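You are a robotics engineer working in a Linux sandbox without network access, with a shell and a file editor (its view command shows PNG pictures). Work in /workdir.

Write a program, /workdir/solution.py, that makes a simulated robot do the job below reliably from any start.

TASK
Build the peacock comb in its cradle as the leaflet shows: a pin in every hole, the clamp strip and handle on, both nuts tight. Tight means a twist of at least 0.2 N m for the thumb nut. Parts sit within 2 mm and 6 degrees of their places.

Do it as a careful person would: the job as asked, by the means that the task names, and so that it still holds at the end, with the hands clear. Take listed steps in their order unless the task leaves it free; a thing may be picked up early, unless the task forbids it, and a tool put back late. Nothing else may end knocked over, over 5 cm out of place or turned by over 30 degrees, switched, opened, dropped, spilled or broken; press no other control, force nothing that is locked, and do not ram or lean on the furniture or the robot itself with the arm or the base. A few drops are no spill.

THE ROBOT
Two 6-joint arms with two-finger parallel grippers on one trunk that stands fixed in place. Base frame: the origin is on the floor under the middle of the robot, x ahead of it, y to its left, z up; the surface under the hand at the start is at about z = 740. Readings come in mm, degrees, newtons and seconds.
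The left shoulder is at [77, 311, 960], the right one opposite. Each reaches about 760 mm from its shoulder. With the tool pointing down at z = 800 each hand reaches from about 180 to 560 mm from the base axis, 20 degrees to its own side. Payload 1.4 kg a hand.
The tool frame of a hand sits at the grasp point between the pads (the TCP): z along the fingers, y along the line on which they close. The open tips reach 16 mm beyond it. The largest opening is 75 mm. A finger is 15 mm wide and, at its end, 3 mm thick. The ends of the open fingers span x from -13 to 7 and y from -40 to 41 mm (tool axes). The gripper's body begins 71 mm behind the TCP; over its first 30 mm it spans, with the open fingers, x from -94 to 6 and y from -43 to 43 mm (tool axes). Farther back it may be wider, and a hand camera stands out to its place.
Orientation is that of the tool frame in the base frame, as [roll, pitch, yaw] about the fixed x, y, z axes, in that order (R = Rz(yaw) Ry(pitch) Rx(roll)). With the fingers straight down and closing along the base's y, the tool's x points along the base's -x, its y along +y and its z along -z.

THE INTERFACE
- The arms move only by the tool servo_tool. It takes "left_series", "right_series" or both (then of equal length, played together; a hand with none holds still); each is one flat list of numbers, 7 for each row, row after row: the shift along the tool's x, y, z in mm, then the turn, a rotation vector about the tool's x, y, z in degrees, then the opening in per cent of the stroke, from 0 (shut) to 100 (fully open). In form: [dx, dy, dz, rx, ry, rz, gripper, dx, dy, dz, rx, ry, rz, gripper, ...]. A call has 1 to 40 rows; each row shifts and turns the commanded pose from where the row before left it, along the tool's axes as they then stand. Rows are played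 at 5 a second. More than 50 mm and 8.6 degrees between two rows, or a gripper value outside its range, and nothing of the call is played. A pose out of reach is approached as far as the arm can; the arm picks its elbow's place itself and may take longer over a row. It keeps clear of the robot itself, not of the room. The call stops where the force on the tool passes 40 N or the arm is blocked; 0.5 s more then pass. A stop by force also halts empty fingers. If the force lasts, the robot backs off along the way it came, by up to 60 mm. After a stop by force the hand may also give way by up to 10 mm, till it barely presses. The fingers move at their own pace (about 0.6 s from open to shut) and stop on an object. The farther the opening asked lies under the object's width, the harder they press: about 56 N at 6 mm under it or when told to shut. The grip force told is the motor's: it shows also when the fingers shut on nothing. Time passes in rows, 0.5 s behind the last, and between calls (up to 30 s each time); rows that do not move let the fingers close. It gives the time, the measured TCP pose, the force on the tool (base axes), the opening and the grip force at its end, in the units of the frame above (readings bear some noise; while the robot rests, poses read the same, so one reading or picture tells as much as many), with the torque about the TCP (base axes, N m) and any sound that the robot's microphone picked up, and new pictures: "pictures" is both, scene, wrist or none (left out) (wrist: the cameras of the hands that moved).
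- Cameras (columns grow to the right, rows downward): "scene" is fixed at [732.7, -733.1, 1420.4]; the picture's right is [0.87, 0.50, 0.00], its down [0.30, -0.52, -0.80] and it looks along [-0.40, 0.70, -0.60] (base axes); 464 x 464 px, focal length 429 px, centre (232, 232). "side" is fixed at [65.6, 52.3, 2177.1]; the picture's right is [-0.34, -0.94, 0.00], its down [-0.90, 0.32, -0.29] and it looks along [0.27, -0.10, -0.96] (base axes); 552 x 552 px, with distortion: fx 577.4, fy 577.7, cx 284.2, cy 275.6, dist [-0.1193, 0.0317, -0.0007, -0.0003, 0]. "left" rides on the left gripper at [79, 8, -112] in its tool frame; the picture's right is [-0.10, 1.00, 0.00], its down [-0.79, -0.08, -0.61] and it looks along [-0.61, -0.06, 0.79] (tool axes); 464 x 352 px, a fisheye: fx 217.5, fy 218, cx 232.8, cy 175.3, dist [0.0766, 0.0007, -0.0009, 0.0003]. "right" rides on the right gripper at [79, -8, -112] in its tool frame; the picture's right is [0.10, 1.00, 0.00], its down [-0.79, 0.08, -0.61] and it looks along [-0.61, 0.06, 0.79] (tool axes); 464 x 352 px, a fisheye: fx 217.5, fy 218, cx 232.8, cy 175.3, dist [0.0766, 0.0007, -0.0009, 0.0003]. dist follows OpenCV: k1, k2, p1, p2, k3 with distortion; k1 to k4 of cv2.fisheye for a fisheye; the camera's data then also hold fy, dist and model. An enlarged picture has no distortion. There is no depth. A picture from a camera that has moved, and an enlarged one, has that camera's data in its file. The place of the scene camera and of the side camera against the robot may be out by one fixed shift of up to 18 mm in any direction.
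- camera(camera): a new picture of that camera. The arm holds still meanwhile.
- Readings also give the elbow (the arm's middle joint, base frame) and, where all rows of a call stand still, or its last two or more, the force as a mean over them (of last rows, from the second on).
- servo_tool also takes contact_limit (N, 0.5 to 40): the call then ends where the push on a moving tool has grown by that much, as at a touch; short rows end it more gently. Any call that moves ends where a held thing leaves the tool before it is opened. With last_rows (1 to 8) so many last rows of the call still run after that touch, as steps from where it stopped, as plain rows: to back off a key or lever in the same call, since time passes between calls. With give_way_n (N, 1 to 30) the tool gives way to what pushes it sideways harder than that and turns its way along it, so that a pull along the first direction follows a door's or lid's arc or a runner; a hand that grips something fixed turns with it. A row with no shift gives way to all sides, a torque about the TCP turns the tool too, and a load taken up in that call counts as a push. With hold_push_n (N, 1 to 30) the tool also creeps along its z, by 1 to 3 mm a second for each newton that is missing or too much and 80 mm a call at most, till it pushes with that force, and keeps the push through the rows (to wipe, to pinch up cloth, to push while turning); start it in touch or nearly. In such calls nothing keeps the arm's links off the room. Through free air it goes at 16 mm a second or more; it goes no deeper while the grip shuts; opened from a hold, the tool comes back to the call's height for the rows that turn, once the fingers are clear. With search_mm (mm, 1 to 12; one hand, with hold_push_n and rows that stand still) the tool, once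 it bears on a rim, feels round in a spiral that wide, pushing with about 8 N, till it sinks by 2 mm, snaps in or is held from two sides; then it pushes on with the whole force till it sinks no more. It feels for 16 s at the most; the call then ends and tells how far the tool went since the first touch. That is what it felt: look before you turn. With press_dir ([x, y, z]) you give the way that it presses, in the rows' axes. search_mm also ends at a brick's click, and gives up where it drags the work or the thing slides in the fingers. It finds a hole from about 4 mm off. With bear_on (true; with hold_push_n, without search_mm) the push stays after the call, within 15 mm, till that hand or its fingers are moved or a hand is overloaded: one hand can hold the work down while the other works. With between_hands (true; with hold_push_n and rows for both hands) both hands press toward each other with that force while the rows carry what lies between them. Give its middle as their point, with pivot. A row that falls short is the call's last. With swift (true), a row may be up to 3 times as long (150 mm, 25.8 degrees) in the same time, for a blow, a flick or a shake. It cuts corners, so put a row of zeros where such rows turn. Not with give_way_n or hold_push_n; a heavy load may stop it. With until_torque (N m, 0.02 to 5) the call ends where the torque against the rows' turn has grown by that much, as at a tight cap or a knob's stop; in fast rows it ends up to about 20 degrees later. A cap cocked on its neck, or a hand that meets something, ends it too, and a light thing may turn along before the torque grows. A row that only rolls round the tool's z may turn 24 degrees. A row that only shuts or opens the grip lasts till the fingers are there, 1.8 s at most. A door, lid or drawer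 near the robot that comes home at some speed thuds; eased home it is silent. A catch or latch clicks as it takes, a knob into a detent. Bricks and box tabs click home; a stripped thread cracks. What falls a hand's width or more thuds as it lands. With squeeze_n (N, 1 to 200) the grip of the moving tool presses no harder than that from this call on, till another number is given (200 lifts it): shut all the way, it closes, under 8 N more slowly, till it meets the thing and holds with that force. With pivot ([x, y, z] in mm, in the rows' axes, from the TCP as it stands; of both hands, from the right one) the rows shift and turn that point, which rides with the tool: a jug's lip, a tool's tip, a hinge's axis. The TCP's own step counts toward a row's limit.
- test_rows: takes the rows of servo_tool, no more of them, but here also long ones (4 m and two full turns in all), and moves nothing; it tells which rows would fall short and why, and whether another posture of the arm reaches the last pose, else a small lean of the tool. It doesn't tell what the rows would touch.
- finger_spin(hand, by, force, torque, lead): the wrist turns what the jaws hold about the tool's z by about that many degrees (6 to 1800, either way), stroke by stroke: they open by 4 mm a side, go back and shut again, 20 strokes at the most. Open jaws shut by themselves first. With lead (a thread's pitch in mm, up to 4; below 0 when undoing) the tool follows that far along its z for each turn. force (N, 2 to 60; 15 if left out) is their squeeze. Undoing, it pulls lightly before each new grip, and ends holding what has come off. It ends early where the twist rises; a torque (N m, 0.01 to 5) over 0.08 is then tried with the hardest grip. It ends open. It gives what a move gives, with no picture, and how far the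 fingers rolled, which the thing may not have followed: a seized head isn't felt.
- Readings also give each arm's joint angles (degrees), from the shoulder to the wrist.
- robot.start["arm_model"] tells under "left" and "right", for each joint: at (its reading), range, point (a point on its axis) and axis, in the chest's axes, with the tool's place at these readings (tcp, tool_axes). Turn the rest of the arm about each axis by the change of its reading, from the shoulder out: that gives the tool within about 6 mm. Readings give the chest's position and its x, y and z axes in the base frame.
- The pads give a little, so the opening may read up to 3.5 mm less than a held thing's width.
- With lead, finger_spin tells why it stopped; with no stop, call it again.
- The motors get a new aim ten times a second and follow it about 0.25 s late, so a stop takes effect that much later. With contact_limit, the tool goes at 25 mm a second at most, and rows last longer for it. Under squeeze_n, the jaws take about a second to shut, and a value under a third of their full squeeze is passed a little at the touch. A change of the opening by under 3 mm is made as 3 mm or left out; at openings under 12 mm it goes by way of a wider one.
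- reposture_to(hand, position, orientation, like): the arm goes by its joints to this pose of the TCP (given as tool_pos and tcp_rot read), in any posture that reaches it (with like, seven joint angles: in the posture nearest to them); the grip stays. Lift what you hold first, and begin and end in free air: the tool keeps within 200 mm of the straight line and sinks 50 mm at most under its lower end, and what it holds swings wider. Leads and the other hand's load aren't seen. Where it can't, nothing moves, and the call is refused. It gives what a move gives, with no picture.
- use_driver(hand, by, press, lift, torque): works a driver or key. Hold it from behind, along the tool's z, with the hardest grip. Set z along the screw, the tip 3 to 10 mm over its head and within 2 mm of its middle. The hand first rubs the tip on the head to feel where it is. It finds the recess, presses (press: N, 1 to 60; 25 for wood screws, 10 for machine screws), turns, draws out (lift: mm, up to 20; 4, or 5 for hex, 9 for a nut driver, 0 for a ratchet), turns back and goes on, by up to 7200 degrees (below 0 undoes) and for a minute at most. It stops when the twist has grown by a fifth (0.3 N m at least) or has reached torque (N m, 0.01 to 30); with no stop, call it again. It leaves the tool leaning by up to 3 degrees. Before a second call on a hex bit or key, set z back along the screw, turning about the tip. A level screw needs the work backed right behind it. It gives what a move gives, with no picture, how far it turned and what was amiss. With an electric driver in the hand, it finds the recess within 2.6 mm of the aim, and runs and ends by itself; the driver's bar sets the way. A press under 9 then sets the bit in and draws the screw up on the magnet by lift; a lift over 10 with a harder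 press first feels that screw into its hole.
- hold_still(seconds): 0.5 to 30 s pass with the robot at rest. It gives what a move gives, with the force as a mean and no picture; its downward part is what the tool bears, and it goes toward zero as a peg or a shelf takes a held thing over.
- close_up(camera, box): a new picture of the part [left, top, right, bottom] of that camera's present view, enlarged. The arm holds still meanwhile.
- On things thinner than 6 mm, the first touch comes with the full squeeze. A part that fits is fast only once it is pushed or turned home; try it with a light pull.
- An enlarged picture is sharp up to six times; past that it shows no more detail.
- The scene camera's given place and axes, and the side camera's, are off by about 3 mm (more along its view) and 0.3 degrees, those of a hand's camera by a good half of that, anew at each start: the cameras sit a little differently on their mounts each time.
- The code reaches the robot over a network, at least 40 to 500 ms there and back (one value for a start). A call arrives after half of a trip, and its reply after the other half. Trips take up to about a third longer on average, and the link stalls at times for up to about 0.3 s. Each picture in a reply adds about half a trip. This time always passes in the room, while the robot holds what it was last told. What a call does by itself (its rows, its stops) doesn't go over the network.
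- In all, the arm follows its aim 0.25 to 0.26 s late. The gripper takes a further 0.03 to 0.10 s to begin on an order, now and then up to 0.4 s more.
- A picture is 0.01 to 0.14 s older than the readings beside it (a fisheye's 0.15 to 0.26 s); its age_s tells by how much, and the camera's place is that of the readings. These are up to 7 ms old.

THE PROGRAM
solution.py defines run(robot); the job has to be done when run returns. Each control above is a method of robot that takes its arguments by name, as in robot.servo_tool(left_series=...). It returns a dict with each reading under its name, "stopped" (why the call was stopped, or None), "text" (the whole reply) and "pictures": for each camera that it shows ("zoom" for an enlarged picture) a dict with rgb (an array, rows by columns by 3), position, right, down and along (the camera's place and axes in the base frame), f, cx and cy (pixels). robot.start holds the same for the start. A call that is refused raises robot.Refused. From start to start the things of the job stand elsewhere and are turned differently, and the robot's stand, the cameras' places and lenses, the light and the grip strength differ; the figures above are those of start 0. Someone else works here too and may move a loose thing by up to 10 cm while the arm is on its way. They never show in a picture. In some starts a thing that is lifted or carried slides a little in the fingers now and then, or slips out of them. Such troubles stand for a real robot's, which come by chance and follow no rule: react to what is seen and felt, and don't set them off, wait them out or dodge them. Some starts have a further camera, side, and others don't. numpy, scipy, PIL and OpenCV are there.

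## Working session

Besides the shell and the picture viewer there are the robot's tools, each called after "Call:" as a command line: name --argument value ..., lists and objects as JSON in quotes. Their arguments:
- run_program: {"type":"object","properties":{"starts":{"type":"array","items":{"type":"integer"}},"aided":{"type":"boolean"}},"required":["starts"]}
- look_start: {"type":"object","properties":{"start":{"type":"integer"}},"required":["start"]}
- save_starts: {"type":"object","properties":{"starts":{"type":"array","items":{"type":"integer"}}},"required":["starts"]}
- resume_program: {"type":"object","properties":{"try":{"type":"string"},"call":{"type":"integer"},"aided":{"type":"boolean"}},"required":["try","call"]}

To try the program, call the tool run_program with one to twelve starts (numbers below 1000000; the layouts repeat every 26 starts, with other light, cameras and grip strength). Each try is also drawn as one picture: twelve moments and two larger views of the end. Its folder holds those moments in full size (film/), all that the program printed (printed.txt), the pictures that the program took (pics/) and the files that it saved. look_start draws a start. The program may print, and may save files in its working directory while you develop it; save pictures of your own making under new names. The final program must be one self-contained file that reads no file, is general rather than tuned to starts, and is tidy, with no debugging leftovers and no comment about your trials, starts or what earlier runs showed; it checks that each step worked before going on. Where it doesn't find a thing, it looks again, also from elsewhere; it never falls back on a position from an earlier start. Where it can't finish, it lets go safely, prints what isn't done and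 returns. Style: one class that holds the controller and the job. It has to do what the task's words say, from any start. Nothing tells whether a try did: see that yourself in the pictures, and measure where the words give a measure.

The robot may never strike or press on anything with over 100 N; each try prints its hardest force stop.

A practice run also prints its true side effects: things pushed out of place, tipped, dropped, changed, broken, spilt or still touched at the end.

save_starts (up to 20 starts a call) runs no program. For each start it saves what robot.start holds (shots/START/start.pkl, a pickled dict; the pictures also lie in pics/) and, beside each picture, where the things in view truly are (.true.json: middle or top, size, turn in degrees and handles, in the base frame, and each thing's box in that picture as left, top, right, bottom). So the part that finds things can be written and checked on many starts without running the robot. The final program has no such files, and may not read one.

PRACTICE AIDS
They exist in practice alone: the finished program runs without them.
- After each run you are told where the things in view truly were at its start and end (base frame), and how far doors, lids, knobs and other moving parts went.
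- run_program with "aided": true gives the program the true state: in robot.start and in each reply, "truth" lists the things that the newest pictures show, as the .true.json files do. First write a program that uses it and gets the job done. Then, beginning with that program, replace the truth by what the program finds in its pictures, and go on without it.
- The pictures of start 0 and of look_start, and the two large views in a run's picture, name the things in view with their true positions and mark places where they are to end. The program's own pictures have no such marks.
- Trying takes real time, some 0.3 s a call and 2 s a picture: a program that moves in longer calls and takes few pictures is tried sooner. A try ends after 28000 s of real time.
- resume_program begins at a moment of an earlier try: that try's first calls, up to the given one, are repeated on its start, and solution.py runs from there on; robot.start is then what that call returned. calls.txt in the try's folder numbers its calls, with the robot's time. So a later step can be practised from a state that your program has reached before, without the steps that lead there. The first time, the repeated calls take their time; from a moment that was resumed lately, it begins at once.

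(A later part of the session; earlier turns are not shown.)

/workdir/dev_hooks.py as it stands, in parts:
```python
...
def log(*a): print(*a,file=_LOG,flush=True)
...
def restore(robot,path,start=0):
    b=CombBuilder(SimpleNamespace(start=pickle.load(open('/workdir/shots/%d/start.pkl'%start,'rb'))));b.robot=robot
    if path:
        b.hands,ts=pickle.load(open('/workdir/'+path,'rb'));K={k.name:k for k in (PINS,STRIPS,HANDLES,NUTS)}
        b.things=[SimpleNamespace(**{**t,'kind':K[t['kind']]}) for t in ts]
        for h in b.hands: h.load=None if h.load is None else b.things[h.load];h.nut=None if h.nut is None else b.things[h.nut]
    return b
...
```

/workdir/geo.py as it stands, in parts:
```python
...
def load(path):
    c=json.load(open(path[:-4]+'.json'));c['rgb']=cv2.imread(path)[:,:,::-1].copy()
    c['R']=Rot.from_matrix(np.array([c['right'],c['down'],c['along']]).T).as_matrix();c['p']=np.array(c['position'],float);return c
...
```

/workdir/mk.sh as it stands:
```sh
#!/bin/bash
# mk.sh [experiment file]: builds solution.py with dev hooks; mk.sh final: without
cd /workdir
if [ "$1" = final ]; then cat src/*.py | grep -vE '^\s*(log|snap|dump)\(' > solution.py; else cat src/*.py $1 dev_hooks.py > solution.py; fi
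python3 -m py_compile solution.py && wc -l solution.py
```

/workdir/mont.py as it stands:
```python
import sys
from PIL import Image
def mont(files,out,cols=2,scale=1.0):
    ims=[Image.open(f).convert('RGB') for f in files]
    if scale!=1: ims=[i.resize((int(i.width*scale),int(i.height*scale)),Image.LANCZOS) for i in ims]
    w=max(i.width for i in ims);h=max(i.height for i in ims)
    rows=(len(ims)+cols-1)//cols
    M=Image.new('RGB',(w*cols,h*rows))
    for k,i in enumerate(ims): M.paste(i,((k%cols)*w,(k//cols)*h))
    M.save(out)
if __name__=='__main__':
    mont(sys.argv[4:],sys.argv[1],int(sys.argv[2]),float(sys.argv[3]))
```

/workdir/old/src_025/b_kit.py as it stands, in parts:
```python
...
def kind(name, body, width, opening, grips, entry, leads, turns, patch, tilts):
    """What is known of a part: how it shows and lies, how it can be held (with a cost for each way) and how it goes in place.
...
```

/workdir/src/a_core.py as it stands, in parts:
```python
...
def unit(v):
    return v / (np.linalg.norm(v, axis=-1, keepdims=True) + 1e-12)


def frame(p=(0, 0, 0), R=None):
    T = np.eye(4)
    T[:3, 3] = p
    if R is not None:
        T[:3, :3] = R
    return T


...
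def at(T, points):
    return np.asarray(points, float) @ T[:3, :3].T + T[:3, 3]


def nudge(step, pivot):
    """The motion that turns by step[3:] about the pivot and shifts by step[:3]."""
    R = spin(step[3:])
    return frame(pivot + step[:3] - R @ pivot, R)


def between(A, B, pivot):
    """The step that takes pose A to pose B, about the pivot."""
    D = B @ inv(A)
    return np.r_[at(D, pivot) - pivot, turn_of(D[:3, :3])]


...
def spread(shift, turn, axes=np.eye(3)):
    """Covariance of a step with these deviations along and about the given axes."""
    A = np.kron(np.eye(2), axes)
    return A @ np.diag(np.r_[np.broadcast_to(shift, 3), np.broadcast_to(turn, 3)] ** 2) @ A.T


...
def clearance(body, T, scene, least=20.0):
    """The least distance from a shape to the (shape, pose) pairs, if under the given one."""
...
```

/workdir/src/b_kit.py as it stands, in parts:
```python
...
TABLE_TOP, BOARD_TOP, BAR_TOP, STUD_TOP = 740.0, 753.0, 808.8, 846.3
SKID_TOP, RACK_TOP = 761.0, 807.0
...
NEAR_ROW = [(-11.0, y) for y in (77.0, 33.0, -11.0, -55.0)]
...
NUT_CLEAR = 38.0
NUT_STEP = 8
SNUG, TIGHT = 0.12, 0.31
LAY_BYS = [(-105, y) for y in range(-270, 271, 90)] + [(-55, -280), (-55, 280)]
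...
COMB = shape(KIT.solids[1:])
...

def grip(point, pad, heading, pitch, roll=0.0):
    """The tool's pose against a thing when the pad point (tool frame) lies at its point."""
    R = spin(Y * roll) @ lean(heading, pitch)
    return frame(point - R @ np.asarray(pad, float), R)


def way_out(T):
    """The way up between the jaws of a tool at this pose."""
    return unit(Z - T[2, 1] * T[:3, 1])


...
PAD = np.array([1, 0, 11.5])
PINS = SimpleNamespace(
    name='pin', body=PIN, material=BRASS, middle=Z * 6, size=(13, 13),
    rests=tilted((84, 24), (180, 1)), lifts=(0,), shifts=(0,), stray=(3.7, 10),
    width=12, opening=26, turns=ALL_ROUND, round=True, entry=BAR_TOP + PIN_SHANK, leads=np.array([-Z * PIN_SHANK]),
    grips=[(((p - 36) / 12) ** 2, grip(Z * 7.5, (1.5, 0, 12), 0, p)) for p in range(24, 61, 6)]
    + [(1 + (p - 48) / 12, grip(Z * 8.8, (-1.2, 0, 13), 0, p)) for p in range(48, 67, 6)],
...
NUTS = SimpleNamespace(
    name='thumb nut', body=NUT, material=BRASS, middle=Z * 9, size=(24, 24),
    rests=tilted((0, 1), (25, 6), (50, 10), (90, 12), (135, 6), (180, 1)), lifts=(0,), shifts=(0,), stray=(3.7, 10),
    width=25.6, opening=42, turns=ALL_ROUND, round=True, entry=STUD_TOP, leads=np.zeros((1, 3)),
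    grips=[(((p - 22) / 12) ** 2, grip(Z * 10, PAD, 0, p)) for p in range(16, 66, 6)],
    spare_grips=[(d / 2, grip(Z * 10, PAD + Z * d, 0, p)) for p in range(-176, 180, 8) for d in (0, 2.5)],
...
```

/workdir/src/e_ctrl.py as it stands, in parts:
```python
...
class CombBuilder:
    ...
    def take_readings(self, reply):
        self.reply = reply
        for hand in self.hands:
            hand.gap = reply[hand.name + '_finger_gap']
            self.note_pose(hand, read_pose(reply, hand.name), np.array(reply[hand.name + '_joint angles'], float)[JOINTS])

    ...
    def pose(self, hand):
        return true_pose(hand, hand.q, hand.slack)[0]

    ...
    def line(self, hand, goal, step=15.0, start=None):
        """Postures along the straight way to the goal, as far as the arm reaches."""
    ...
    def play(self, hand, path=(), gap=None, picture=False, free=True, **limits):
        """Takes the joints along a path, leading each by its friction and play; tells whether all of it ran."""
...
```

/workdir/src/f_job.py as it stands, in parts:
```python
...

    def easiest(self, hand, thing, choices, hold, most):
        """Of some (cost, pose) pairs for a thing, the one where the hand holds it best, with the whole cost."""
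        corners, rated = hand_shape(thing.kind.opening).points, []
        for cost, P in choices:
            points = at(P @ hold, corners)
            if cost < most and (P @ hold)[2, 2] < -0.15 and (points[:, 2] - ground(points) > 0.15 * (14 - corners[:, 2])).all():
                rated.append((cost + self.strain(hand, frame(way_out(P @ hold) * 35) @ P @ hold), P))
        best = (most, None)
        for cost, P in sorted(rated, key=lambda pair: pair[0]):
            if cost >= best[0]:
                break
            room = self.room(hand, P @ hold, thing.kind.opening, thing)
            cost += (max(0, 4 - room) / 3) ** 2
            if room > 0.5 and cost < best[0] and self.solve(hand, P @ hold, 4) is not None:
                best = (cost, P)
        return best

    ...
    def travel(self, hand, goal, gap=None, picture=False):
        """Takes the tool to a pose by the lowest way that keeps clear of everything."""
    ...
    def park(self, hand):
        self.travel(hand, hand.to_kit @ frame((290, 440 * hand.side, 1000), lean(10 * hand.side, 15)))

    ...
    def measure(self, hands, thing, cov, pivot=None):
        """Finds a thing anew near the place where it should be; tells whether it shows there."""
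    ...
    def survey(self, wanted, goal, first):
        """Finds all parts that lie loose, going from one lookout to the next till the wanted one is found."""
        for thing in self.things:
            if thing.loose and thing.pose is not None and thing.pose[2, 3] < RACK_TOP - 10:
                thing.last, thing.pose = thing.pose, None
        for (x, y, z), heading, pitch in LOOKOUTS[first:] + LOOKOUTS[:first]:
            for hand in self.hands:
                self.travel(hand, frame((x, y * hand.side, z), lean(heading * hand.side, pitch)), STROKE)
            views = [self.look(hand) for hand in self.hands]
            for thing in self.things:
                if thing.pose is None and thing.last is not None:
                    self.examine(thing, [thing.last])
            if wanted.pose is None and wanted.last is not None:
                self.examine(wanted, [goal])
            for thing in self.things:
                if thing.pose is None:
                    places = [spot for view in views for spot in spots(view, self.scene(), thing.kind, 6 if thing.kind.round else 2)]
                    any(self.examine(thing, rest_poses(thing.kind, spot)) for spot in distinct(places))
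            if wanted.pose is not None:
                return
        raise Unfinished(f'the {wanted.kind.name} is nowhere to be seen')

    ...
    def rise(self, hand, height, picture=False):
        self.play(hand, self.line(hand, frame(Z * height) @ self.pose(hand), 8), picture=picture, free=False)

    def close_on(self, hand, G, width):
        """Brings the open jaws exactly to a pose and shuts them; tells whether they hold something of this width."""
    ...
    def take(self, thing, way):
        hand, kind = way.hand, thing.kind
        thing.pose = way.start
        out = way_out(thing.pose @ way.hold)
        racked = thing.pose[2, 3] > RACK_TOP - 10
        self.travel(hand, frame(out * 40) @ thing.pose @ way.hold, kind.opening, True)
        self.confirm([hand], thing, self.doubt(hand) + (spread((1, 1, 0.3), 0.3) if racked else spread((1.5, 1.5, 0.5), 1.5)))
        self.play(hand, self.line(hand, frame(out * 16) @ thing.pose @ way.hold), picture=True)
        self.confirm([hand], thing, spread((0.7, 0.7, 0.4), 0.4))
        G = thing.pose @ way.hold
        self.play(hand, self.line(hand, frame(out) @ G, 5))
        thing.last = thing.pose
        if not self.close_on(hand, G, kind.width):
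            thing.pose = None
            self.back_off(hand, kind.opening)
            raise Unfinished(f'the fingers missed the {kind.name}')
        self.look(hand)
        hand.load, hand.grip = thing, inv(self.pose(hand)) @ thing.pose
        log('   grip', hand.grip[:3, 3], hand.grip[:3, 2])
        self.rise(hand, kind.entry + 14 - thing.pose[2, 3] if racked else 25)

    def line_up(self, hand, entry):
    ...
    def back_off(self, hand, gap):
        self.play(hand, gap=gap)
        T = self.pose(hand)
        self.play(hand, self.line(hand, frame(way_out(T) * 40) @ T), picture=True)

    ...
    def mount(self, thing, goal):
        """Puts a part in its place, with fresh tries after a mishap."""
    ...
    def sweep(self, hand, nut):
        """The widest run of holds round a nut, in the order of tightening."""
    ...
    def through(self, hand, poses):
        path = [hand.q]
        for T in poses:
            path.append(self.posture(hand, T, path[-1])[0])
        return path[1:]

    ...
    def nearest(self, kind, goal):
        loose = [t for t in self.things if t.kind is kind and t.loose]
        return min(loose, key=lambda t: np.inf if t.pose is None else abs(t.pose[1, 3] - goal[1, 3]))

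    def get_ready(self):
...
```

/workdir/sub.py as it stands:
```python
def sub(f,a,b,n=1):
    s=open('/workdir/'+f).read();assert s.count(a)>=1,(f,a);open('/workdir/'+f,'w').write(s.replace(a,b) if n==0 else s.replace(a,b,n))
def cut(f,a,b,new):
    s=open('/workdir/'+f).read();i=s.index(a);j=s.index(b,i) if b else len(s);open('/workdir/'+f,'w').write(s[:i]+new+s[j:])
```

```bash
cd /workdir; ls runs/029_start39/pics | head -8; python3 -c "
import json
for n in ('000_scene',):
    print(json.load(open('runs/029_start39/pics/%s.json'%n)))
"; grep -l "head pan" runs/*/dev.txt; head -12 runs/029_start39/dev.txt | cut -c1-200; python3 mont.py tmp/m.jpg 2 1.0 runs/029_start39/pics/000_scene.png runs/029_start39/pics/00[3-4]_scene.png
```

```text
000_left.json
000_left.png
000_right.json
000_right.png
000_scene.json
000_scene.png
000_side.json
000_side.png
{'position': [26.8, -0.5, 1471.5], 'right': [-0.0063, -1.0, 0.0], 'down': [-0.8825, 0.0055, -0.4703], 'along': [0.4702, -0.0029, -0.8825], 'f': 233.8, 'cx': 232.0, 'cy': 232.0, 'age_s': 0.025}
runs/029_start39/dev.txt
   travel room 20.0
  !! call 1 servo_tool None ['head pan, tilt: [-0.4, 61.9]']
      MOVED thumb nut [464.0, -139.0, 760.0] -64.0 0
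#1 l t5 rows 19 at [-191.5  440.9 1002.2] err [-1.5  0.9  2.2  0.1  0.  -0.2] dq [-58.  -12.9  15.7 -16.5  -4.9 -47.2] F [2.2, 0.7, 1.6] [-0.03, 0.04, 0.05] gap 75.0 0.1
   travel room 20.0
  !! call 2 servo_tool None ['head pan, tilt: [-0.4, 61.9]']
#2 r t8 rows 7 at [-190.2 -441.1 1001.3] err [-0.2 -1.1  1.3 -0.1 -0.2  0.2] dq [ -1.2  -9.7  11.4 -15.3  -6.1   9.1] F [1.7, -0.5, 1.3] [0.01, 0.0, 0.04] gap 75.0 0.0
kit [509.75  27.88 772.73] [ 0.05  0.32 -0.01] 0.751683881168534
   travel room 20.0
  !! call 4 servo_tool None ['head pan, tilt: [-0.4, 61.9]']
   look#4 l wide [-3.03 -2.02  3.41 -1.69 -0.93  1.49] found 0.69 n 715 
#4 l t15 rows 19 at [-133.3  117.6  942.1] err [-3.3 -2.4  2.1 -1.7 -0.5  1.6] dq [ 57.1  18.8  -6.1 -13.6   5.4  21.2] F [-2.0, 0.5, -1.2] [-0.04, 0.06, -0.04] gap 75.0 0.0
```

View /workdir/tmp/m.jpg

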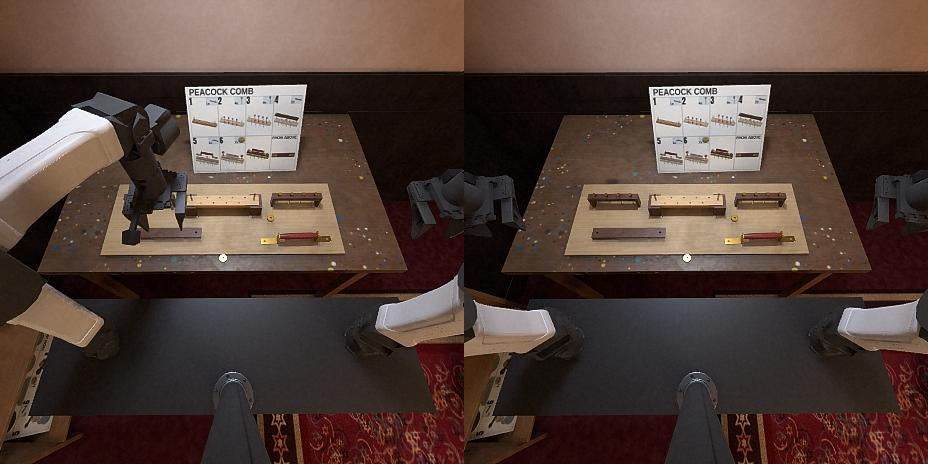

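```bash
cd /workdir; cat > /tmp/ed.py <<'EOF'
exec(open('sub.py').read())
f='src/f_job.py'
sub(f,'''    def easiest(self, hand, thing, choices, hold, most):''','''    def way_off(self, hand, thing, P, hold):
        """The room on the freest way off from a hold, and that way: upward, or backward from under something."""
        T, best = P @ hold, (-np.inf, None)
        for back in (0, 2):
            out = unit(way_out(T) - back * unit(T[:3, 2] * (1, 1, 0)))
            room = min(self.room(hand, frame(out * way) @ T, thing.kind.opening, thing) for way in (0, 20, 40))
            if lies_low(P):
                room = min(room, 3 + clearance(thing.kind.body, frame(out * 30) @ P, [(COMB, np.eye(4))]))
            best = max(best, (room, out), key=lambda pair: pair[0])
            if room > 0.5 or not lies_low(P):
                break
        return best

    def easiest(self, hand, thing, choices, hold, most):''')
sub(f,"""            room = self.room(hand, P @ hold, thing.kind.opening, thing)
            cost +=""","""            room = self.way_off(hand, thing, P, hold)[0]
            cost +=""")
sub(f,"""        out = way_out(thing.pose @ way.hold)
        racked = thing.pose[2, 3] > RACK_TOP - 10
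""","""        out, racked = self.way_off(hand, thing, thing.pose, way.hold)[1], not lies_low(thing.pose)
""")
sub(f,"""        self.rise(hand, kind.entry + 14 - thing.pose[2, 3] if racked else 25)
""","""        self.play(hand, self.line(hand, frame(Z * (kind.entry + 14 - thing.pose[2, 3]) if racked else out * 28) @ self.pose(hand), 8), free=False)
""")
sub(f,"thing.pose is not None and thing.pose[2, 3] < RACK_TOP - 10:","thing.pose is not None and lies_low(thing.pose):")
sub('src/b_kit.py','''def grip(point,''','''def lies_low(T):
    """Tells whether a part lies on the ground rather than in a rack or on the comb."""
    return T[2, 3] < RACK_TOP - 10


def grip(point,''')
EOF
python3 /tmp/ed.py; grep STATE runs/029_start29/dev.txt | tail -2; cat > exp/e12.py <<'EOF'


def run(robot):
    b = restore(robot, 'runs/029_start29/state_724.pkl', 3)
    b.take_readings(robot.hold_still(seconds=0.5))
    for hand in b.hands:
        nut = hand.nut
        holds = b.sweep(hand, nut)[::-1]
        G = frame(nut.pose[:3, 3]) @ holds[0]
        b.travel(hand, frame(Z * 25) @ G, NUT_CLEAR, True)
        b.play(hand, b.line(hand, G, 5), picture=True)
        b.measure([hand], nut, spread((0.5, 0.5, 0.4), 0.5))
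        b.close_on(hand, frame(nut.pose[:3, 3]) @ holds[0], NUTS.width)
        start = b.pose(hand)
        axis = at(start, PAD)
        out = []
        for k in range(28):
            b.play(hand, b.through(hand, [nudge(np.array([0, 0, 0, 0, 0, 4.0]) * (k + 1), axis) @ start]), free=False)
            out.append((round(between(start, b.pose(hand), axis)[5]), b.reply[hand.name + '_moment'][2]))
        print(hand.name, ' '.join('%d:%.2f' % o for o in out))
        b.back_off(hand, NUT_CLEAR)
        b.park(hand)
EOF
./mk.sh exp/e12.py; grep STROKE runs/029_start29/dev.txt | tail -6 | cut -c1-160
```

```text
STATE 680 cpu 92 real 1598
STATE 724 cpu 101 real 1677
1617 solution.py
STROKE r 128 [-0.01 -0.02 -0.   -0.01  0.01 -0.02  0.01 -0.   -0.03 -0.03 -0.02  0.04 -0.01 -0.01 -0.    0.01] z 832.76
STROKE r 128 [-0.01 -0.    0.01 -0.    0.01  0.02  0.03 -0.01  0.    0.03  0.02  0.01  0.01  0.    0.01  0.02] z 832.39
STROKE r 63 [0.   0.04 0.03 0.04 0.06 0.07 0.09 0.12] z 832.03
STROKE l 102 [0.01 0.04 0.07 0.08 0.07 0.14 0.13 0.16 0.23 0.27 0.23 0.29 0.33] z 832.51
STROKE r 14 [0.23 0.36] z 831.89
STROKE l 21 [0.12 0.29 0.4 ] z 832.32
```

Call:
resume_program --try "029_start29" --call 724 --aided true

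```text
start 29: the program ran to its end; ended at 1558 s after 77 calls; force stops 0; side effects: none; picture: runs/030_start29/film.png
truly, at the start (base frame, mm): comb pin middle [531.0, 230.0, 788.0], turned -90.0 degrees; comb pin middle [531.0, 272.0, 788.0], turned -90.0 degrees; comb pin middle [531.0, 314.0, 788.0], turned -90.0 degrees; comb pin middle [531.0, 356.0, 788.0], turned -90.0 degrees; comb pin middle [531.0, -170.0, 788.0], turned -90.0 degrees; comb pin middle [531.0, -212.0, 788.0], turned -90.0 degrees; comb pin middle [531.0, -254.0, 788.0], turned -90.0 degrees; comb pin middle [531.0, -296.0, 788.0], turned -90.0 degrees; clamp strip middle [406.0, 230.0, 765.0], turned -90.0 degrees; comb handle middle [436.0, -325.0, 770.0], turned -90.0 degrees; thumb nut middle [337.0, -124.0, 760.0], turned -175.0 degrees; thumb nut middle [348.0, 260.0, 760.0], turned -52.0 degrees; comb bar middle [511.0, 30.0, 821.0], turned -90.0 degrees; kit board middle [481.0, 30.0, 773.0], turned -90.0 degrees
truly, at the end (base frame, mm): comb pin middle [500.0, 106.0, 790.0], turned -104.0 degrees; comb pin middle [500.0, 62.0, 790.0], turned -120.0 degrees; comb pin middle [522.0, 40.0, 790.0], turned -120.0 degrees; comb pin middle [522.0, 84.0, 790.0], turned -120.0 degrees; comb pin middle [500.0, 18.0, 790.0], turned -75.0 degrees; comb pin middle [500.0, -26.0, 790.0], turned -75.0 degrees; comb pin middle [522.0, -47.0, 790.0], turned -75.0 degrees; comb pin middle [522.0, -4.0, 790.0], turned -60.0 degrees; clamp strip middle [511.0, 30.0, 825.0], turned -90.0 degrees; comb handle middle [511.0, 29.0, 851.0], turned 90.0 degrees; thumb nut middle [511.0, -79.0, 839.0], turned -148.0 degrees; thumb nut middle [510.0, 137.0, 840.0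], turned 31.0 degrees
left 2:-0.40 6:-0.45 10:-0.43 14:-0.42 18:-0.40 22:-0.40 26:-0.29 30:-0.24 34:-0.35 39:-0.22 43:-0.23 47:-0.20 51:-0.18 55:-0.15 59:-0.20 63:-0.18 67:-0.15 71:-0.11 75:-0.10 79:-0.14 83:-0.08 87:-0.10 91:-0.10 95:-0.08 100:-0.14 103:-0.08 107:-0.10 112:-0.07
right 3:-0.12 7:-0.10 11:-0.13 15:-0.14 19:-0.11 23:-0.12 27:-0.15 31:-0.13 35:-0.12 39:-0.14 44:-0.12 47:-0.13 51:-0.11 55:-0.13 59:-0.14 64:-0.10 67:-0.12 71:-0.09 75:-0.11 80:-0.06 84:-0.06 87:-0.11 91:-0.12 95:-0.09 100:-0.11 103:-0.08 108:-0.06 111:-0.05
```

```bash
cd /workdir; sed -i 's/for hand in b.hands:/for hand in b.hands[1:]:/' exp/e12.py; ./mk.sh exp/e12.py
```

```text
1617 solution.py
```

Call:
resume_program --try "029_start29" --call 724 --aided true

```text
start 29: the program ran to its end; ended at 1496 s after 38 calls; force stops 0; side effects: none; picture: runs/031_start29/film.png
truly, at the start (base frame, mm): comb pin middle [531.0, 230.0, 788.0], turned -90.0 degrees; comb pin middle [531.0, 272.0, 788.0], turned -90.0 degrees; comb pin middle [531.0, 314.0, 788.0], turned -90.0 degrees; comb pin middle [531.0, 356.0, 788.0], turned -90.0 degrees; comb pin middle [531.0, -170.0, 788.0], turned -90.0 degrees; comb pin middle [531.0, -212.0, 788.0], turned -90.0 degrees; comb pin middle [531.0, -254.0, 788.0], turned -90.0 degrees; comb pin middle [531.0, -296.0, 788.0], turned -90.0 degrees; clamp strip middle [406.0, 230.0, 765.0], turned -90.0 degrees; comb handle middle [436.0, -325.0, 770.0], turned -90.0 degrees; thumb nut middle [337.0, -124.0, 760.0], turned -175.0 degrees; thumb nut middle [348.0, 260.0, 760.0], turned -52.0 degrees; comb bar middle [511.0, 30.0, 821.0], turned -90.0 degrees; kit board middle [481.0, 30.0, 773.0], turned -90.0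 degrees
truly, at the end (base frame, mm): comb pin middle [500.0, 106.0, 790.0], turned -104.0 degrees; comb pin middle [500.0, 62.0, 790.0], turned -120.0 degrees; comb pin middle [500.0, 18.0, 790.0], turned -75.0 degrees; comb pin middle [500.0, -26.0, 790.0], turned -75.0 degrees; clamp strip middle [511.0, 29.0, 825.0], turned -90.0 degrees; comb handle middle [512.0, 29.0, 851.0], turned 90.0 degrees; thumb nut middle [512.0, -79.0, 839.0], turned -153.0 degrees; thumb nut middle [510.0, 137.0, 839.0], turned -79.0 degrees
right 3:-0.30 6:-0.35 10:-0.31 14:-0.35 18:-0.30 22:-0.37 26:-0.41 30:-0.35 34:-0.29 38:-0.26 43:-0.24 47:-0.23 51:-0.27 55:-0.21 58:-0.23 62:-0.23 67:-0.23 71:-0.22 75:-0.19 79:-0.15 83:-0.17 87:-0.17 91:-0.15 95:-0.13 99:-0.13 103:-0.17 107:-0.08 111:-0.09
```

```bash
cd /workdir; for d in runs/029_* runs/028_*; do echo "$(basename $d) $(grep STROKE $d/dev.txt | tail -3 | sed 's/STROKE //; s/  */ /g' | awk '{n=NF; printf "%s %s [.. %s %s %s z%s | ", $1,$2,$(n-4),$(n-3),$(n-2),$n}')"; done
```

```text
029_start26 l 78 [.. 0.23 0.31 0.36] z832.39 | r 29 [.. 0.29 0.3 0.35] z831.64 | l 53 [.. 0.11 0.19 0.37] z832.16 | 
029_start27 l 61 [.. 0.23 0.3 0.34] z832.50 | r 37 [.. 0.21 0.28 0.31] z831.72 | l 29 [.. 0.22 0.23 0.38] z832.37 | 
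029_start29 l 102 [.. 0.23 0.29 0.33] z832.51 | r 14 [.. 14 [0.23 0.36] z831.89 | l 21 [.. 0.29 0.4 ] z832.32 | 
029_start3 l 45 [.. 0.16 0.27 0.35] z832.40 | r 38 [.. 0.22 0.27 0.32] z831.84 | l 21 [.. [0.11 0.18 0.37] z832.26 | 
029_start31 l 86 [.. 0.24 0.29 0.34] z832.39 | r 13 [.. 13 [0.2 0.32] z831.78 | l 14 [.. 14 [0.26 0.37] z832.18 | 
029_start34 l 136 [.. 136 [0.02 0.01] z833.54 | l 136 [.. 136 [0.01 0.02] z833.19 | l 136 [.. -0.02 -0.03 -0.01] z832.77 | 
029_start35 l 85 [.. 0.17 0.27 0.34] z832.35 | r 13 [.. 13 [0.21 0.32] z831.54 | l 29 [.. 0.27 0.16 0.32] z832.14 | 
029_start38 l 46 [.. 0.16 0.25 0.32] z832.39 | r 46 [.. 0.24 0.28 0.35] z831.72 | l 21 [.. [0.08 0.19 0.35] z832.28 | 
029_start39 l 21 [.. [0.1 0.23 0.34] z832.39 | r 46 [.. 0.26 0.29 0.32] z831.85 | l 21 [.. [0.18 0.15 0.32] z832.28 | 
029_start41 l 78 [.. 0.2 0.24 0.32] z832.39 | r 14 [.. 14 [0.25 0.34] z831.74 | l 21 [.. [0.11 0.23 0.36] z832.22 | 
028_start1 l 13 [.. 13 [0.24 0.36] z832.38 | r 62 [.. 0.27 0.28 0.33] z831.94 | l 22 [.. [0.12 0.3 0.33] z832.31 | 
028_start10 l 86 [.. 0.2 0.25 0.31] z832.51 | r 13 [.. 13 [0.2 0.35] z831.55 | l 29 [.. 0.19 0.29 0.39] z832.30 | 
028_start11 l 30 [.. 0.2 0.28 0.34] z832.42 | r 46 [.. 0.24 0.29 0.32] z831.84 | l 29 [.. 0.27 0.15 0.32] z832.35 | 
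028_start13 l 38 [.. 0.23 0.28 0.36] z832.42 | r 46 [.. 0.23 0.27 0.32] z831.62 | l 13 [.. 13 [0.11 0.35] z832.36 | 
028_start14 l 21 [.. [0.15 0.28 0.39] z832.38 | r 53 [.. 0.18 0.27 0.32] z831.85 | l 21 [.. [0.15 0.14 0.35] z832.29 | 
028_start15 l 30 [.. 0.22 0.27 0.34] z832.43 | r 54 [.. 0.31 0.3 0.34] z831.71 | l 14 [.. 14 [0.3 0.33] z832.34 | 
028_start2 l 118 [.. 0.21 0.3 ] z832.42 | r 22 [.. [0.24 0.19 0.31] z831.75 | l 14 [.. 14 [0.25 0.34] z832.13 | 
028_start26 
028_start3 
028_start30 l 21 [.. [0.14 0.2 0.36] z832.43 | r 93 [.. 0.24 0.27 0.47] z832.20 | l 21 [.. [0.16 0.14 0.34] z832.37 | 
028_start6 l 29 [.. 0.16 0.29 0.38] z832.39 | r 46 [.. 0.24 0.26 0.38] z831.91 | l 5 [.. l 5 [0.33] z832.33 | 
028_start7 l 37 [.. 0.17 0.23 0.33] z832.45 | r 61 [.. 0.26 0.3 0.35] z831.78 | l 13 [.. 13 [0.18 0.39] z832.34 | 
```

```bash
cd /workdir; sed -i 's/SNUG, TIGHT = 0.12, 0.31/SNUG, TIGHT = 0.12, 0.33/' src/b_kit.py; cat > exp/e13.py <<'EOF'


_take = CombBuilder.take
_count = [0]


def _dropping(self, thing, way):
    _take(self, thing, way)
    if not hasattr(thing, 'dropped'):
        thing.dropped = True
        _count[0] += 1
        hand = way.hand
        shift = {1: (0, 0, 0), 2: (-70, 0, -20), 3: (-12, 0, 0), 4: (-110, 60, -30)}[_count[0]]
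        self.play(hand, self.line(hand, frame(shift) @ self.pose(hand)))
        log('INJECT', thing.pose[:3, 3])
        self.play(hand, gap=30)
        self.play(hand, gap=0)


CombBuilder.take = _dropping


def run(robot):
    b = CombBuilder(robot)
    b.get_ready()
    for hole in NEAR_ROW:
        goal = frame((*hole, BAR_TOP))
        try:
            b.mount(b.nearest(PINS, goal), goal)
        except Unfinished as e:
            print('FAILED', hole, e)
            for t in b.things:
                if t.kind is PINS and hasattr(t, 'dropped'): t.loose = False
    for h in b.hands: b.park(h)
EOF
./mk.sh exp/e13.py
```

```text
1629 solution.py
```

Call:
run_program --starts '[0,9]' --aided true

```text
start 0: the program ran to its end; ended at 1035 s after 676 calls; force stops 0; side effects: none; picture: runs/032_start0/film.png
truly, at the start (base frame, mm): comb pin middle [531.0, 180.0, 788.0], turned -90.0 degrees; comb pin middle [531.0, 222.0, 788.0], turned -90.0 degrees; comb pin middle [531.0, 264.0, 788.0], turned -90.0 degrees; comb pin middle [531.0, 306.0, 788.0], turned -90.0 degrees; comb pin middle [531.0, -220.0, 788.0], turned -90.0 degrees; comb pin middle [531.0, -262.0, 788.0], turned -90.0 degrees; comb pin middle [531.0, -304.0, 788.0], turned -90.0 degrees; comb pin middle [531.0, -346.0, 788.0], turned -90.0 degrees; clamp strip middle [406.0, 180.0, 765.0], turned -90.0 degrees; comb handle middle [406.0, -220.0, 775.0], turned -90.0 degrees; thumb nut middle [428.0, -66.0, 760.0], turned 125.0 degrees; thumb nut middle [456.0, -192.0, 760.0], turned -65.0 degrees
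truly, at the end (base frame, mm): comb pin middle [652.0, 150.0, 756.0], turned -109.0 degrees; comb pin middle [496.0, 147.0, 759.0], turned 158.0 degrees; comb pin middle [531.0, 264.0, 788.0], turned -90.0 degrees; comb pin middle [531.0, 306.0, 788.0], turned -90.0 degrees; comb pin middle [524.0, -223.0, 759.0], turned -92.0 degrees; comb pin middle [518.0, -168.0, 759.0], turned -78.0 degrees; comb pin middle [531.0, -304.0, 788.0], turned -90.0 degrees; comb pin middle [531.0, -346.0, 788.0], turned -90.0 degrees; clamp strip middle [406.0, 180.0, 765.0], turned -90.0 degrees; comb handle middle [406.0, -220.0, 775.0], turned -90.0 degrees; thumb nut middle [428.0, -66.0, 760.0], turned 125.0 degrees; thumb nut middle [456.0, -192.0, 760.0], turned -66.0 degrees
FAILED (-11.0, 77.0) the pin lies where no hand can take it
FAILED (-11.0, 33.0) the pin lies where no hand can take it
FAILED (-11.0, -11.0) the pin lies where no hand can take it
FAILED (-11.0, -55.0) the pin lies where no hand can take it

start 9: the program ran to its end; ended at 1071 s after 948 calls; force stops 0; side effects: none; picture: runs/032_start9/film.png
truly, at the start (base frame, mm): comb pin middle [531.0, 280.0, 788.0], turned -90.0 degrees; comb pin middle [531.0, 322.0, 788.0], turned -90.0 degrees; comb pin middle [531.0, 364.0, 788.0], turned -90.0 degrees; comb pin middle [531.0, 406.0, 788.0], turned -90.0 degrees; comb pin middle [531.0, -120.0, 788.0], turned -90.0 degrees; comb pin middle [531.0, -162.0, 788.0], turned -90.0 degrees; comb pin middle [531.0, -204.0, 788.0], turned -90.0 degrees; comb pin middle [531.0, -246.0, 788.0], turned -90.0 degrees; clamp strip middle [406.0, 280.0, 765.0], turned -90.0 degrees; comb handle middle [445.0, -235.0, 775.0],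 turned -87.0 degrees; thumb nut middle [336.0, 314.0, 760.0], turned -117.0 degrees; thumb nut middle [317.0, 79.0, 747.0], turned -85.0 degrees; comb bar middle [511.0, 80.0, 821.0], turned -90.0 degrees; kit board middle [481.0, 80.0, 773.0], turned -90.0 degrees
truly, at the end (base frame, mm): comb pin middle [635.0, 228.0, 759.0], turned 100.0 degrees; comb pin middle [517.0, 307.0, 784.0], turned -120.0 degrees; comb pin middle [531.0, 364.0, 788.0], turned -90.0 degrees; comb pin middle [531.0, 406.0, 788.0], turned -90.0 degrees; comb pin middle [489.0, -120.0, 759.0], turned -91.0 degrees; comb pin middle [518.0, -77.0, 759.0], turned -69.0 degrees; comb pin middle [531.0, -204.0, 788.0], turned -90.0 degrees; comb pin middle [531.0, -246.0, 788.0], turned -90.0 degrees; clamp strip middle [406.0, 280.0, 765.0], turned -90.0 degrees; comb handle middle [445.0, -235.0, 775.0], turned -87.0 degrees; thumb nut middle [336.0, 314.0, 760.0], turned -117.0 degrees; thumb nut middle [317.0, 79.0, 747.0], turned -85.0 degrees
FAILED (-11.0, 77.0) the pin lies where no hand can take it
FAILED (-11.0, 33.0) the pin is not where it was
FAILED (-11.0, -11.0) the pin lies where no hand can take it
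FAILED (-11.0, -55.0) the pin lies where no hand can take it
```

```bash
cd /workdir; cat > tmp/ex11.py <<'EOF'
import re,glob,sys,numpy as np
for d in sorted(glob.glob('/workdir/runs/02[789]_*')):
    out={};ls=open(d+'/dev.txt').read().split('\n');first=False
    for i,l in enumerate(ls):
        if l.startswith('PLAN'): first=True;g0=None
        m=re.match(r'   grip \[(.*?)\] \[(.*?)\]',l)
        if m:
            g=np.array(m.group(1).split(),float)
            if first: g0=g;first=False;name=None;cur=None
            else:
                mm=[x for x in ls[i-3:i] if x.startswith('   measure')];name=mm[-1].split()[1][0]
                if cur is None: cur=[0];out.setdefault(name,[]).append(cur)
                cur[0]=max(cur[0],np.hypot(*(g-g0)[[0,2]]));g0=g
    print(d[14:],'SLIP' if 'slipped' in '\n'.join(ls) else '    ',' | '.join(k+' '+' '.join('%.1f'%c[0] for c in v) for k,v in out.items()))
EOF
python3 tmp/ex11.py
```

```text
027_start1      p 0.4 0.5 0.6 0.6 0.4 0.4 0.8 0.8 | c 1.9 0.3 | h 1.1 0.8 4.3 0.7 | t 1.0 0.5
027_start12      p 0.5 0.3 0.4 0.7 0.4 0.4 0.6 0.6 | c 2.5 0.5 | h 0.8 | t 1.2 2.7
027_start4      p 0.4 0.4 1.2 0.4 0.4 0.5 0.4 1.0 | c 1.6 0.6 | h 0.6 | t 0.8 0.9
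027_start5      p 0.8 0.2 0.6 0.5 0.3 0.3 0.4 1.3 | c 2.3 2.2 | h 1.4 | t 2.0 1.9 0.7
027_start8      p 0.8 1.0 0.3 0.6 0.7 0.7 0.8 1.0 | c 2.3 | h 1.3 | t 1.4 0.4 2.6
027_start9      p 0.8 1.0 0.6 0.6 0.6 0.4 1.0 0.7 | c 1.5 | h 1.1 | t 1.3 6.0
028_start1      p 0.6 0.5 0.5 0.6 0.6 0.9 0.8 0.9 | c 1.6 | h 0.6 0.3 | t 0.2 0.5
028_start10      p 0.9 0.9 0.4 0.4 0.7 0.5 0.7 0.8 | c 3.4 | h 0.9 | t 1.4 0.4
028_start11      p 0.7 0.3 0.4 0.7 0.9 1.0 0.3 0.7 | c 1.7 | h 0.7 | t 0.7 0.5
028_start13 SLIP p 0.5 0.3 0.8 0.8 0.5 0.4 0.6 0.9 | c 1.6 | h 1.2 | t 1.4 0.9 0.7
028_start14      p 0.7 0.4 0.3 0.5 0.9 0.2 0.5 1.0 | c 1.2 | h 1.4 | t 0.7 1.1
028_start15      p 0.5 0.4 0.3 0.7 0.7 1.0 1.6 0.6 | c 1.4 | h 0.4 | t 1.4 6.9 3.8
028_start2      p 0.8 0.6 0.4 0.4 0.4 0.7 1.0 0.9 | c 0.7 | h 0.6 | t 0.6 0.6
028_start26      p 0.6 0.6 0.3 0.5 0.3 0.5 0.5 1.0
028_start3      p 0.5 0.3 0.2 0.6 0.5 0.6 0.4 0.3 | c 1.2 0.7 2.0 0.6
028_start30      p 0.9 0.6 1.1 0.5 0.8 0.5 0.7 0.7 | c 2.7 | h 0.9 | t 0.9 0.6 1.8
028_start6      p 0.4 0.7 0.4 0.4 0.4 0.4 0.3 0.8 | c 1.5 | h 0.7 | t 0.2 1.5
028_start7      p 0.7 0.7 0.5 0.5 0.9 0.3 1.1 0.7 | c 2.1 | h 0.7 | t 0.4 0.2
029_start26 SLIP p 0.7 0.5 0.6 0.5 0.7 0.4 0.9 0.6 | c 0.8 | h 0.9 | t 0.9 0.5
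029_start27      p 0.3 0.6 0.4 0.5 0.4 0.5 1.1 1.4 | c 0.8 | h 0.5 0.7 | t 0.8 0.5
029_start29      p 0.9 0.7 0.5 0.5 0.4 0.2 1.0 1.0 | c 0.3 | h 0.9 | t 1.0 0.3
029_start3      p 0.9 0.5 0.7 0.7 0.9 0.4 0.3 0.6 | c 0.4 | h 1.0 | t 1.9 0.9
029_start31      p 0.6 0.4 0.5 0.5 0.6 0.4 1.1 0.8 | c 0.4 | h 1.2 | t 1.7 1.4 1.8 0.9
029_start34      p 0.5 0.5 1.1 0.2 0.6 0.6 0.8 1.2 | c 0.7 | h 1.6 | t 0.6 0.5 0.6
029_start35 SLIP p 0.9 1.3 1.0 0.3 0.5 0.8 0.7 0.5 | c 1.5 | h 0.3 | t 1.9 1.1 1.0
029_start38      p 0.7 0.3 0.4 0.5 0.7 0.2 0.7 0.7 | c 1.8 | h 0.6 | t 1.3 0.9
029_start39      p 0.3 0.4 0.9 0.8 0.6 1.2 0.6 0.8 | c 0.5 | h 1.2 | t 0.7 1.9
029_start41      p 0.5 0.6 0.5 0.7 0.6 1.0 0.8 0.7 | c 0.9 | h 1.0 | t 1.4 1.1 1.2
```

```bash
cd /workdir; python3 - <<'EOF'
s=open('exp/e13.py').read()
s=s.replace("""        shift = {1: (0, 0, 0), 2: (-70, 0, -20), 3: (-12, 0, 0), 4: (-110, 60, -30)}[_count[0]]
        self.play(hand, self.line(hand, frame(shift) @ self.pose(hand)))
""","""        to = {1: (-110, 20), 2: (-120, 0), 3: (-100, -20), 4: (-110, -360)}[_count[0]]
        self.travel(hand, frame(np.r_[to, 806] - thing.pose[:3, 3]) @ self.pose(hand))
""")
open('exp/e14.py','w').write(s)
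EOF
./mk.sh exp/e14.py
```

```text
1629 solution.py
```

Call:
run_program --starts '[3,27]' --aided true

```text
start 3: the program ran to its end; ended at 864 s after 553 calls; force stops 0; side effects: none; picture: runs/033_start3/film.png
truly, at the start (base frame, mm): comb pin middle [531.0, 230.0, 788.0], turned -90.0 degrees; comb pin middle [531.0, 272.0, 788.0], turned -90.0 degrees; comb pin middle [531.0, 314.0, 788.0], turned -90.0 degrees; comb pin middle [531.0, 356.0, 788.0], turned -90.0 degrees; comb pin middle [531.0, -170.0, 788.0], turned -90.0 degrees; comb pin middle [531.0, -212.0, 788.0], turned -90.0 degrees; comb pin middle [531.0, -254.0, 788.0], turned -90.0 degrees; comb pin middle [531.0, -296.0, 788.0], turned -90.0 degrees; clamp strip middle [406.0, 230.0, 765.0], turned -90.0 degrees; comb handle middle [436.0, -325.0, 770.0], turned -90.0 degrees; thumb nut middle [337.0, -124.0, 760.0], turned -175.0 degrees; thumb nut middle [348.0, 260.0, 760.0], turned -52.0 degrees; comb bar middle [511.0, 30.0, 821.0], turned -90.0 degrees; kit board middle [481.0, 30.0, 773.0], turned -90.0 degrees
truly, at the end (base frame, mm): comb pin middle [499.0, 108.0, 790.0], turned 179.0 degrees; comb pin middle [499.0, 19.0, 790.0], turned 71.0 degrees; comb pin middle [531.0, 314.0, 788.0], turned -90.0 degrees; comb pin middle [531.0, 356.0, 788.0], turned -90.0 degrees; comb pin middle [286.0, -36.0, 746.0], turned 96.0 degrees; comb pin middle [500.0, -24.0, 790.0], turned -104.0 degrees; comb pin middle [531.0, -254.0, 788.0], turned -90.0 degrees; comb pin middle [531.0, -296.0, 788.0], turned -90.0 degrees; clamp strip middle [406.0, 230.0, 765.0], turned -90.0 degrees; comb handle middle [436.0, -325.0, 770.0], turned -90.0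 degrees; thumb nut middle [337.0, -124.0, 760.0], turned -175.0 degrees; thumb nut middle [348.0, 260.0, 760.0], turned -52.0 degrees
FAILED (-11.0, 33.0) the pin is not where it was

start 27: the program ran to its end; ended at 1056 s after 670 calls; force stops 0; side effects: none; picture: runs/033_start27/film.png
truly, at the start (base frame, mm): comb pin middle [531.0, 180.0, 788.0], turned -90.0 degrees; comb pin middle [531.0, 222.0, 788.0], turned -90.0 degrees; comb pin middle [531.0, 264.0, 788.0], turned -90.0 degrees; comb pin middle [531.0, 306.0, 788.0], turned -90.0 degrees; comb pin middle [531.0, -220.0, 788.0], turned -90.0 degrees; comb pin middle [531.0, -262.0, 788.0], turned -90.0 degrees; comb pin middle [531.0, -304.0, 788.0], turned -90.0 degrees; comb pin middle [531.0, -346.0, 788.0], turned -90.0 degrees; clamp strip middle [406.0, 180.0, 765.0], turned -90.0 degrees; comb handle middle [450.0, -450.0, 760.0], turned -8.0 degrees; thumb nut middle [336.0, 202.0, 760.0], turned 86.0 degrees; thumb nut middle [495.0, -203.0, 760.0], turned -40.0 degrees
truly, at the end (base frame, mm): comb pin middle [501.0, 57.0, 790.0], turned 116.0 degrees; comb pin middle [489.0, -43.0, 759.0], turned 36.0 degrees; comb pin middle [531.0, 264.0, 788.0], turned -90.0 degrees; comb pin middle [531.0, 306.0, 788.0], turned -90.0 degrees; comb pin middle [423.0, -36.0, 759.0], turned 34.0 degrees; comb pin middle [493.0, -405.0, 759.0], turned -105.0 degrees; comb pin middle [531.0, -304.0, 788.0], turned -90.0 degrees; comb pin middle [531.0, -346.0, 788.0], turned -90.0 degrees; clamp strip middle [406.0, 180.0, 765.0], turned -90.0 degrees; comb handle middle [450.0, -450.0, 760.0], turned -8.0 degrees; thumb nut middle [336.0, 202.0, 760.0], turned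 86.0 degrees; thumb nut middle [495.0, -203.0, 760.0], turned -40.0 degrees
FAILED (-11.0, 33.0) the fingers missed the pin
FAILED (-11.0, -11.0) the fingers missed the pin
FAILED (-11.0, -55.0) the fingers missed the pin
```

```bash
cd /workdir; ls; wc -l src/*.py; cat mk.sh; ls runs | tail -8
```

```text
__pycache__
base.py
dev_hooks.py
dv.py
exp
geo.py
kin.py
mk.sh
mont.py
old
pics
runs
shots
show.sh
solution.py
src
start0
sub.py
sum.sh
tmp
  155 src/a_core.py
  157 src/b_kit.py
  291 src/c_vision.py
  117 src/d_arm.py
  280 src/e_ctrl.py
  518 src/f_job.py
 1518 total
#!/bin/bash
# mk.sh [experiment file]: builds solution.py with dev hooks; mk.sh final: without
cd /workdir
if [ "$1" = final ]; then cat src/*.py | grep -vE '^\s*(log|snap|dump)\(' > solution.py; else cat src/*.py $1 dev_hooks.py > solution.py; fi
python3 -m py_compile solution.py && wc -l solution.py
029_start39
029_start41
030_start29
031_start29
032_start0
032_start9
033_start27
033_start3
```

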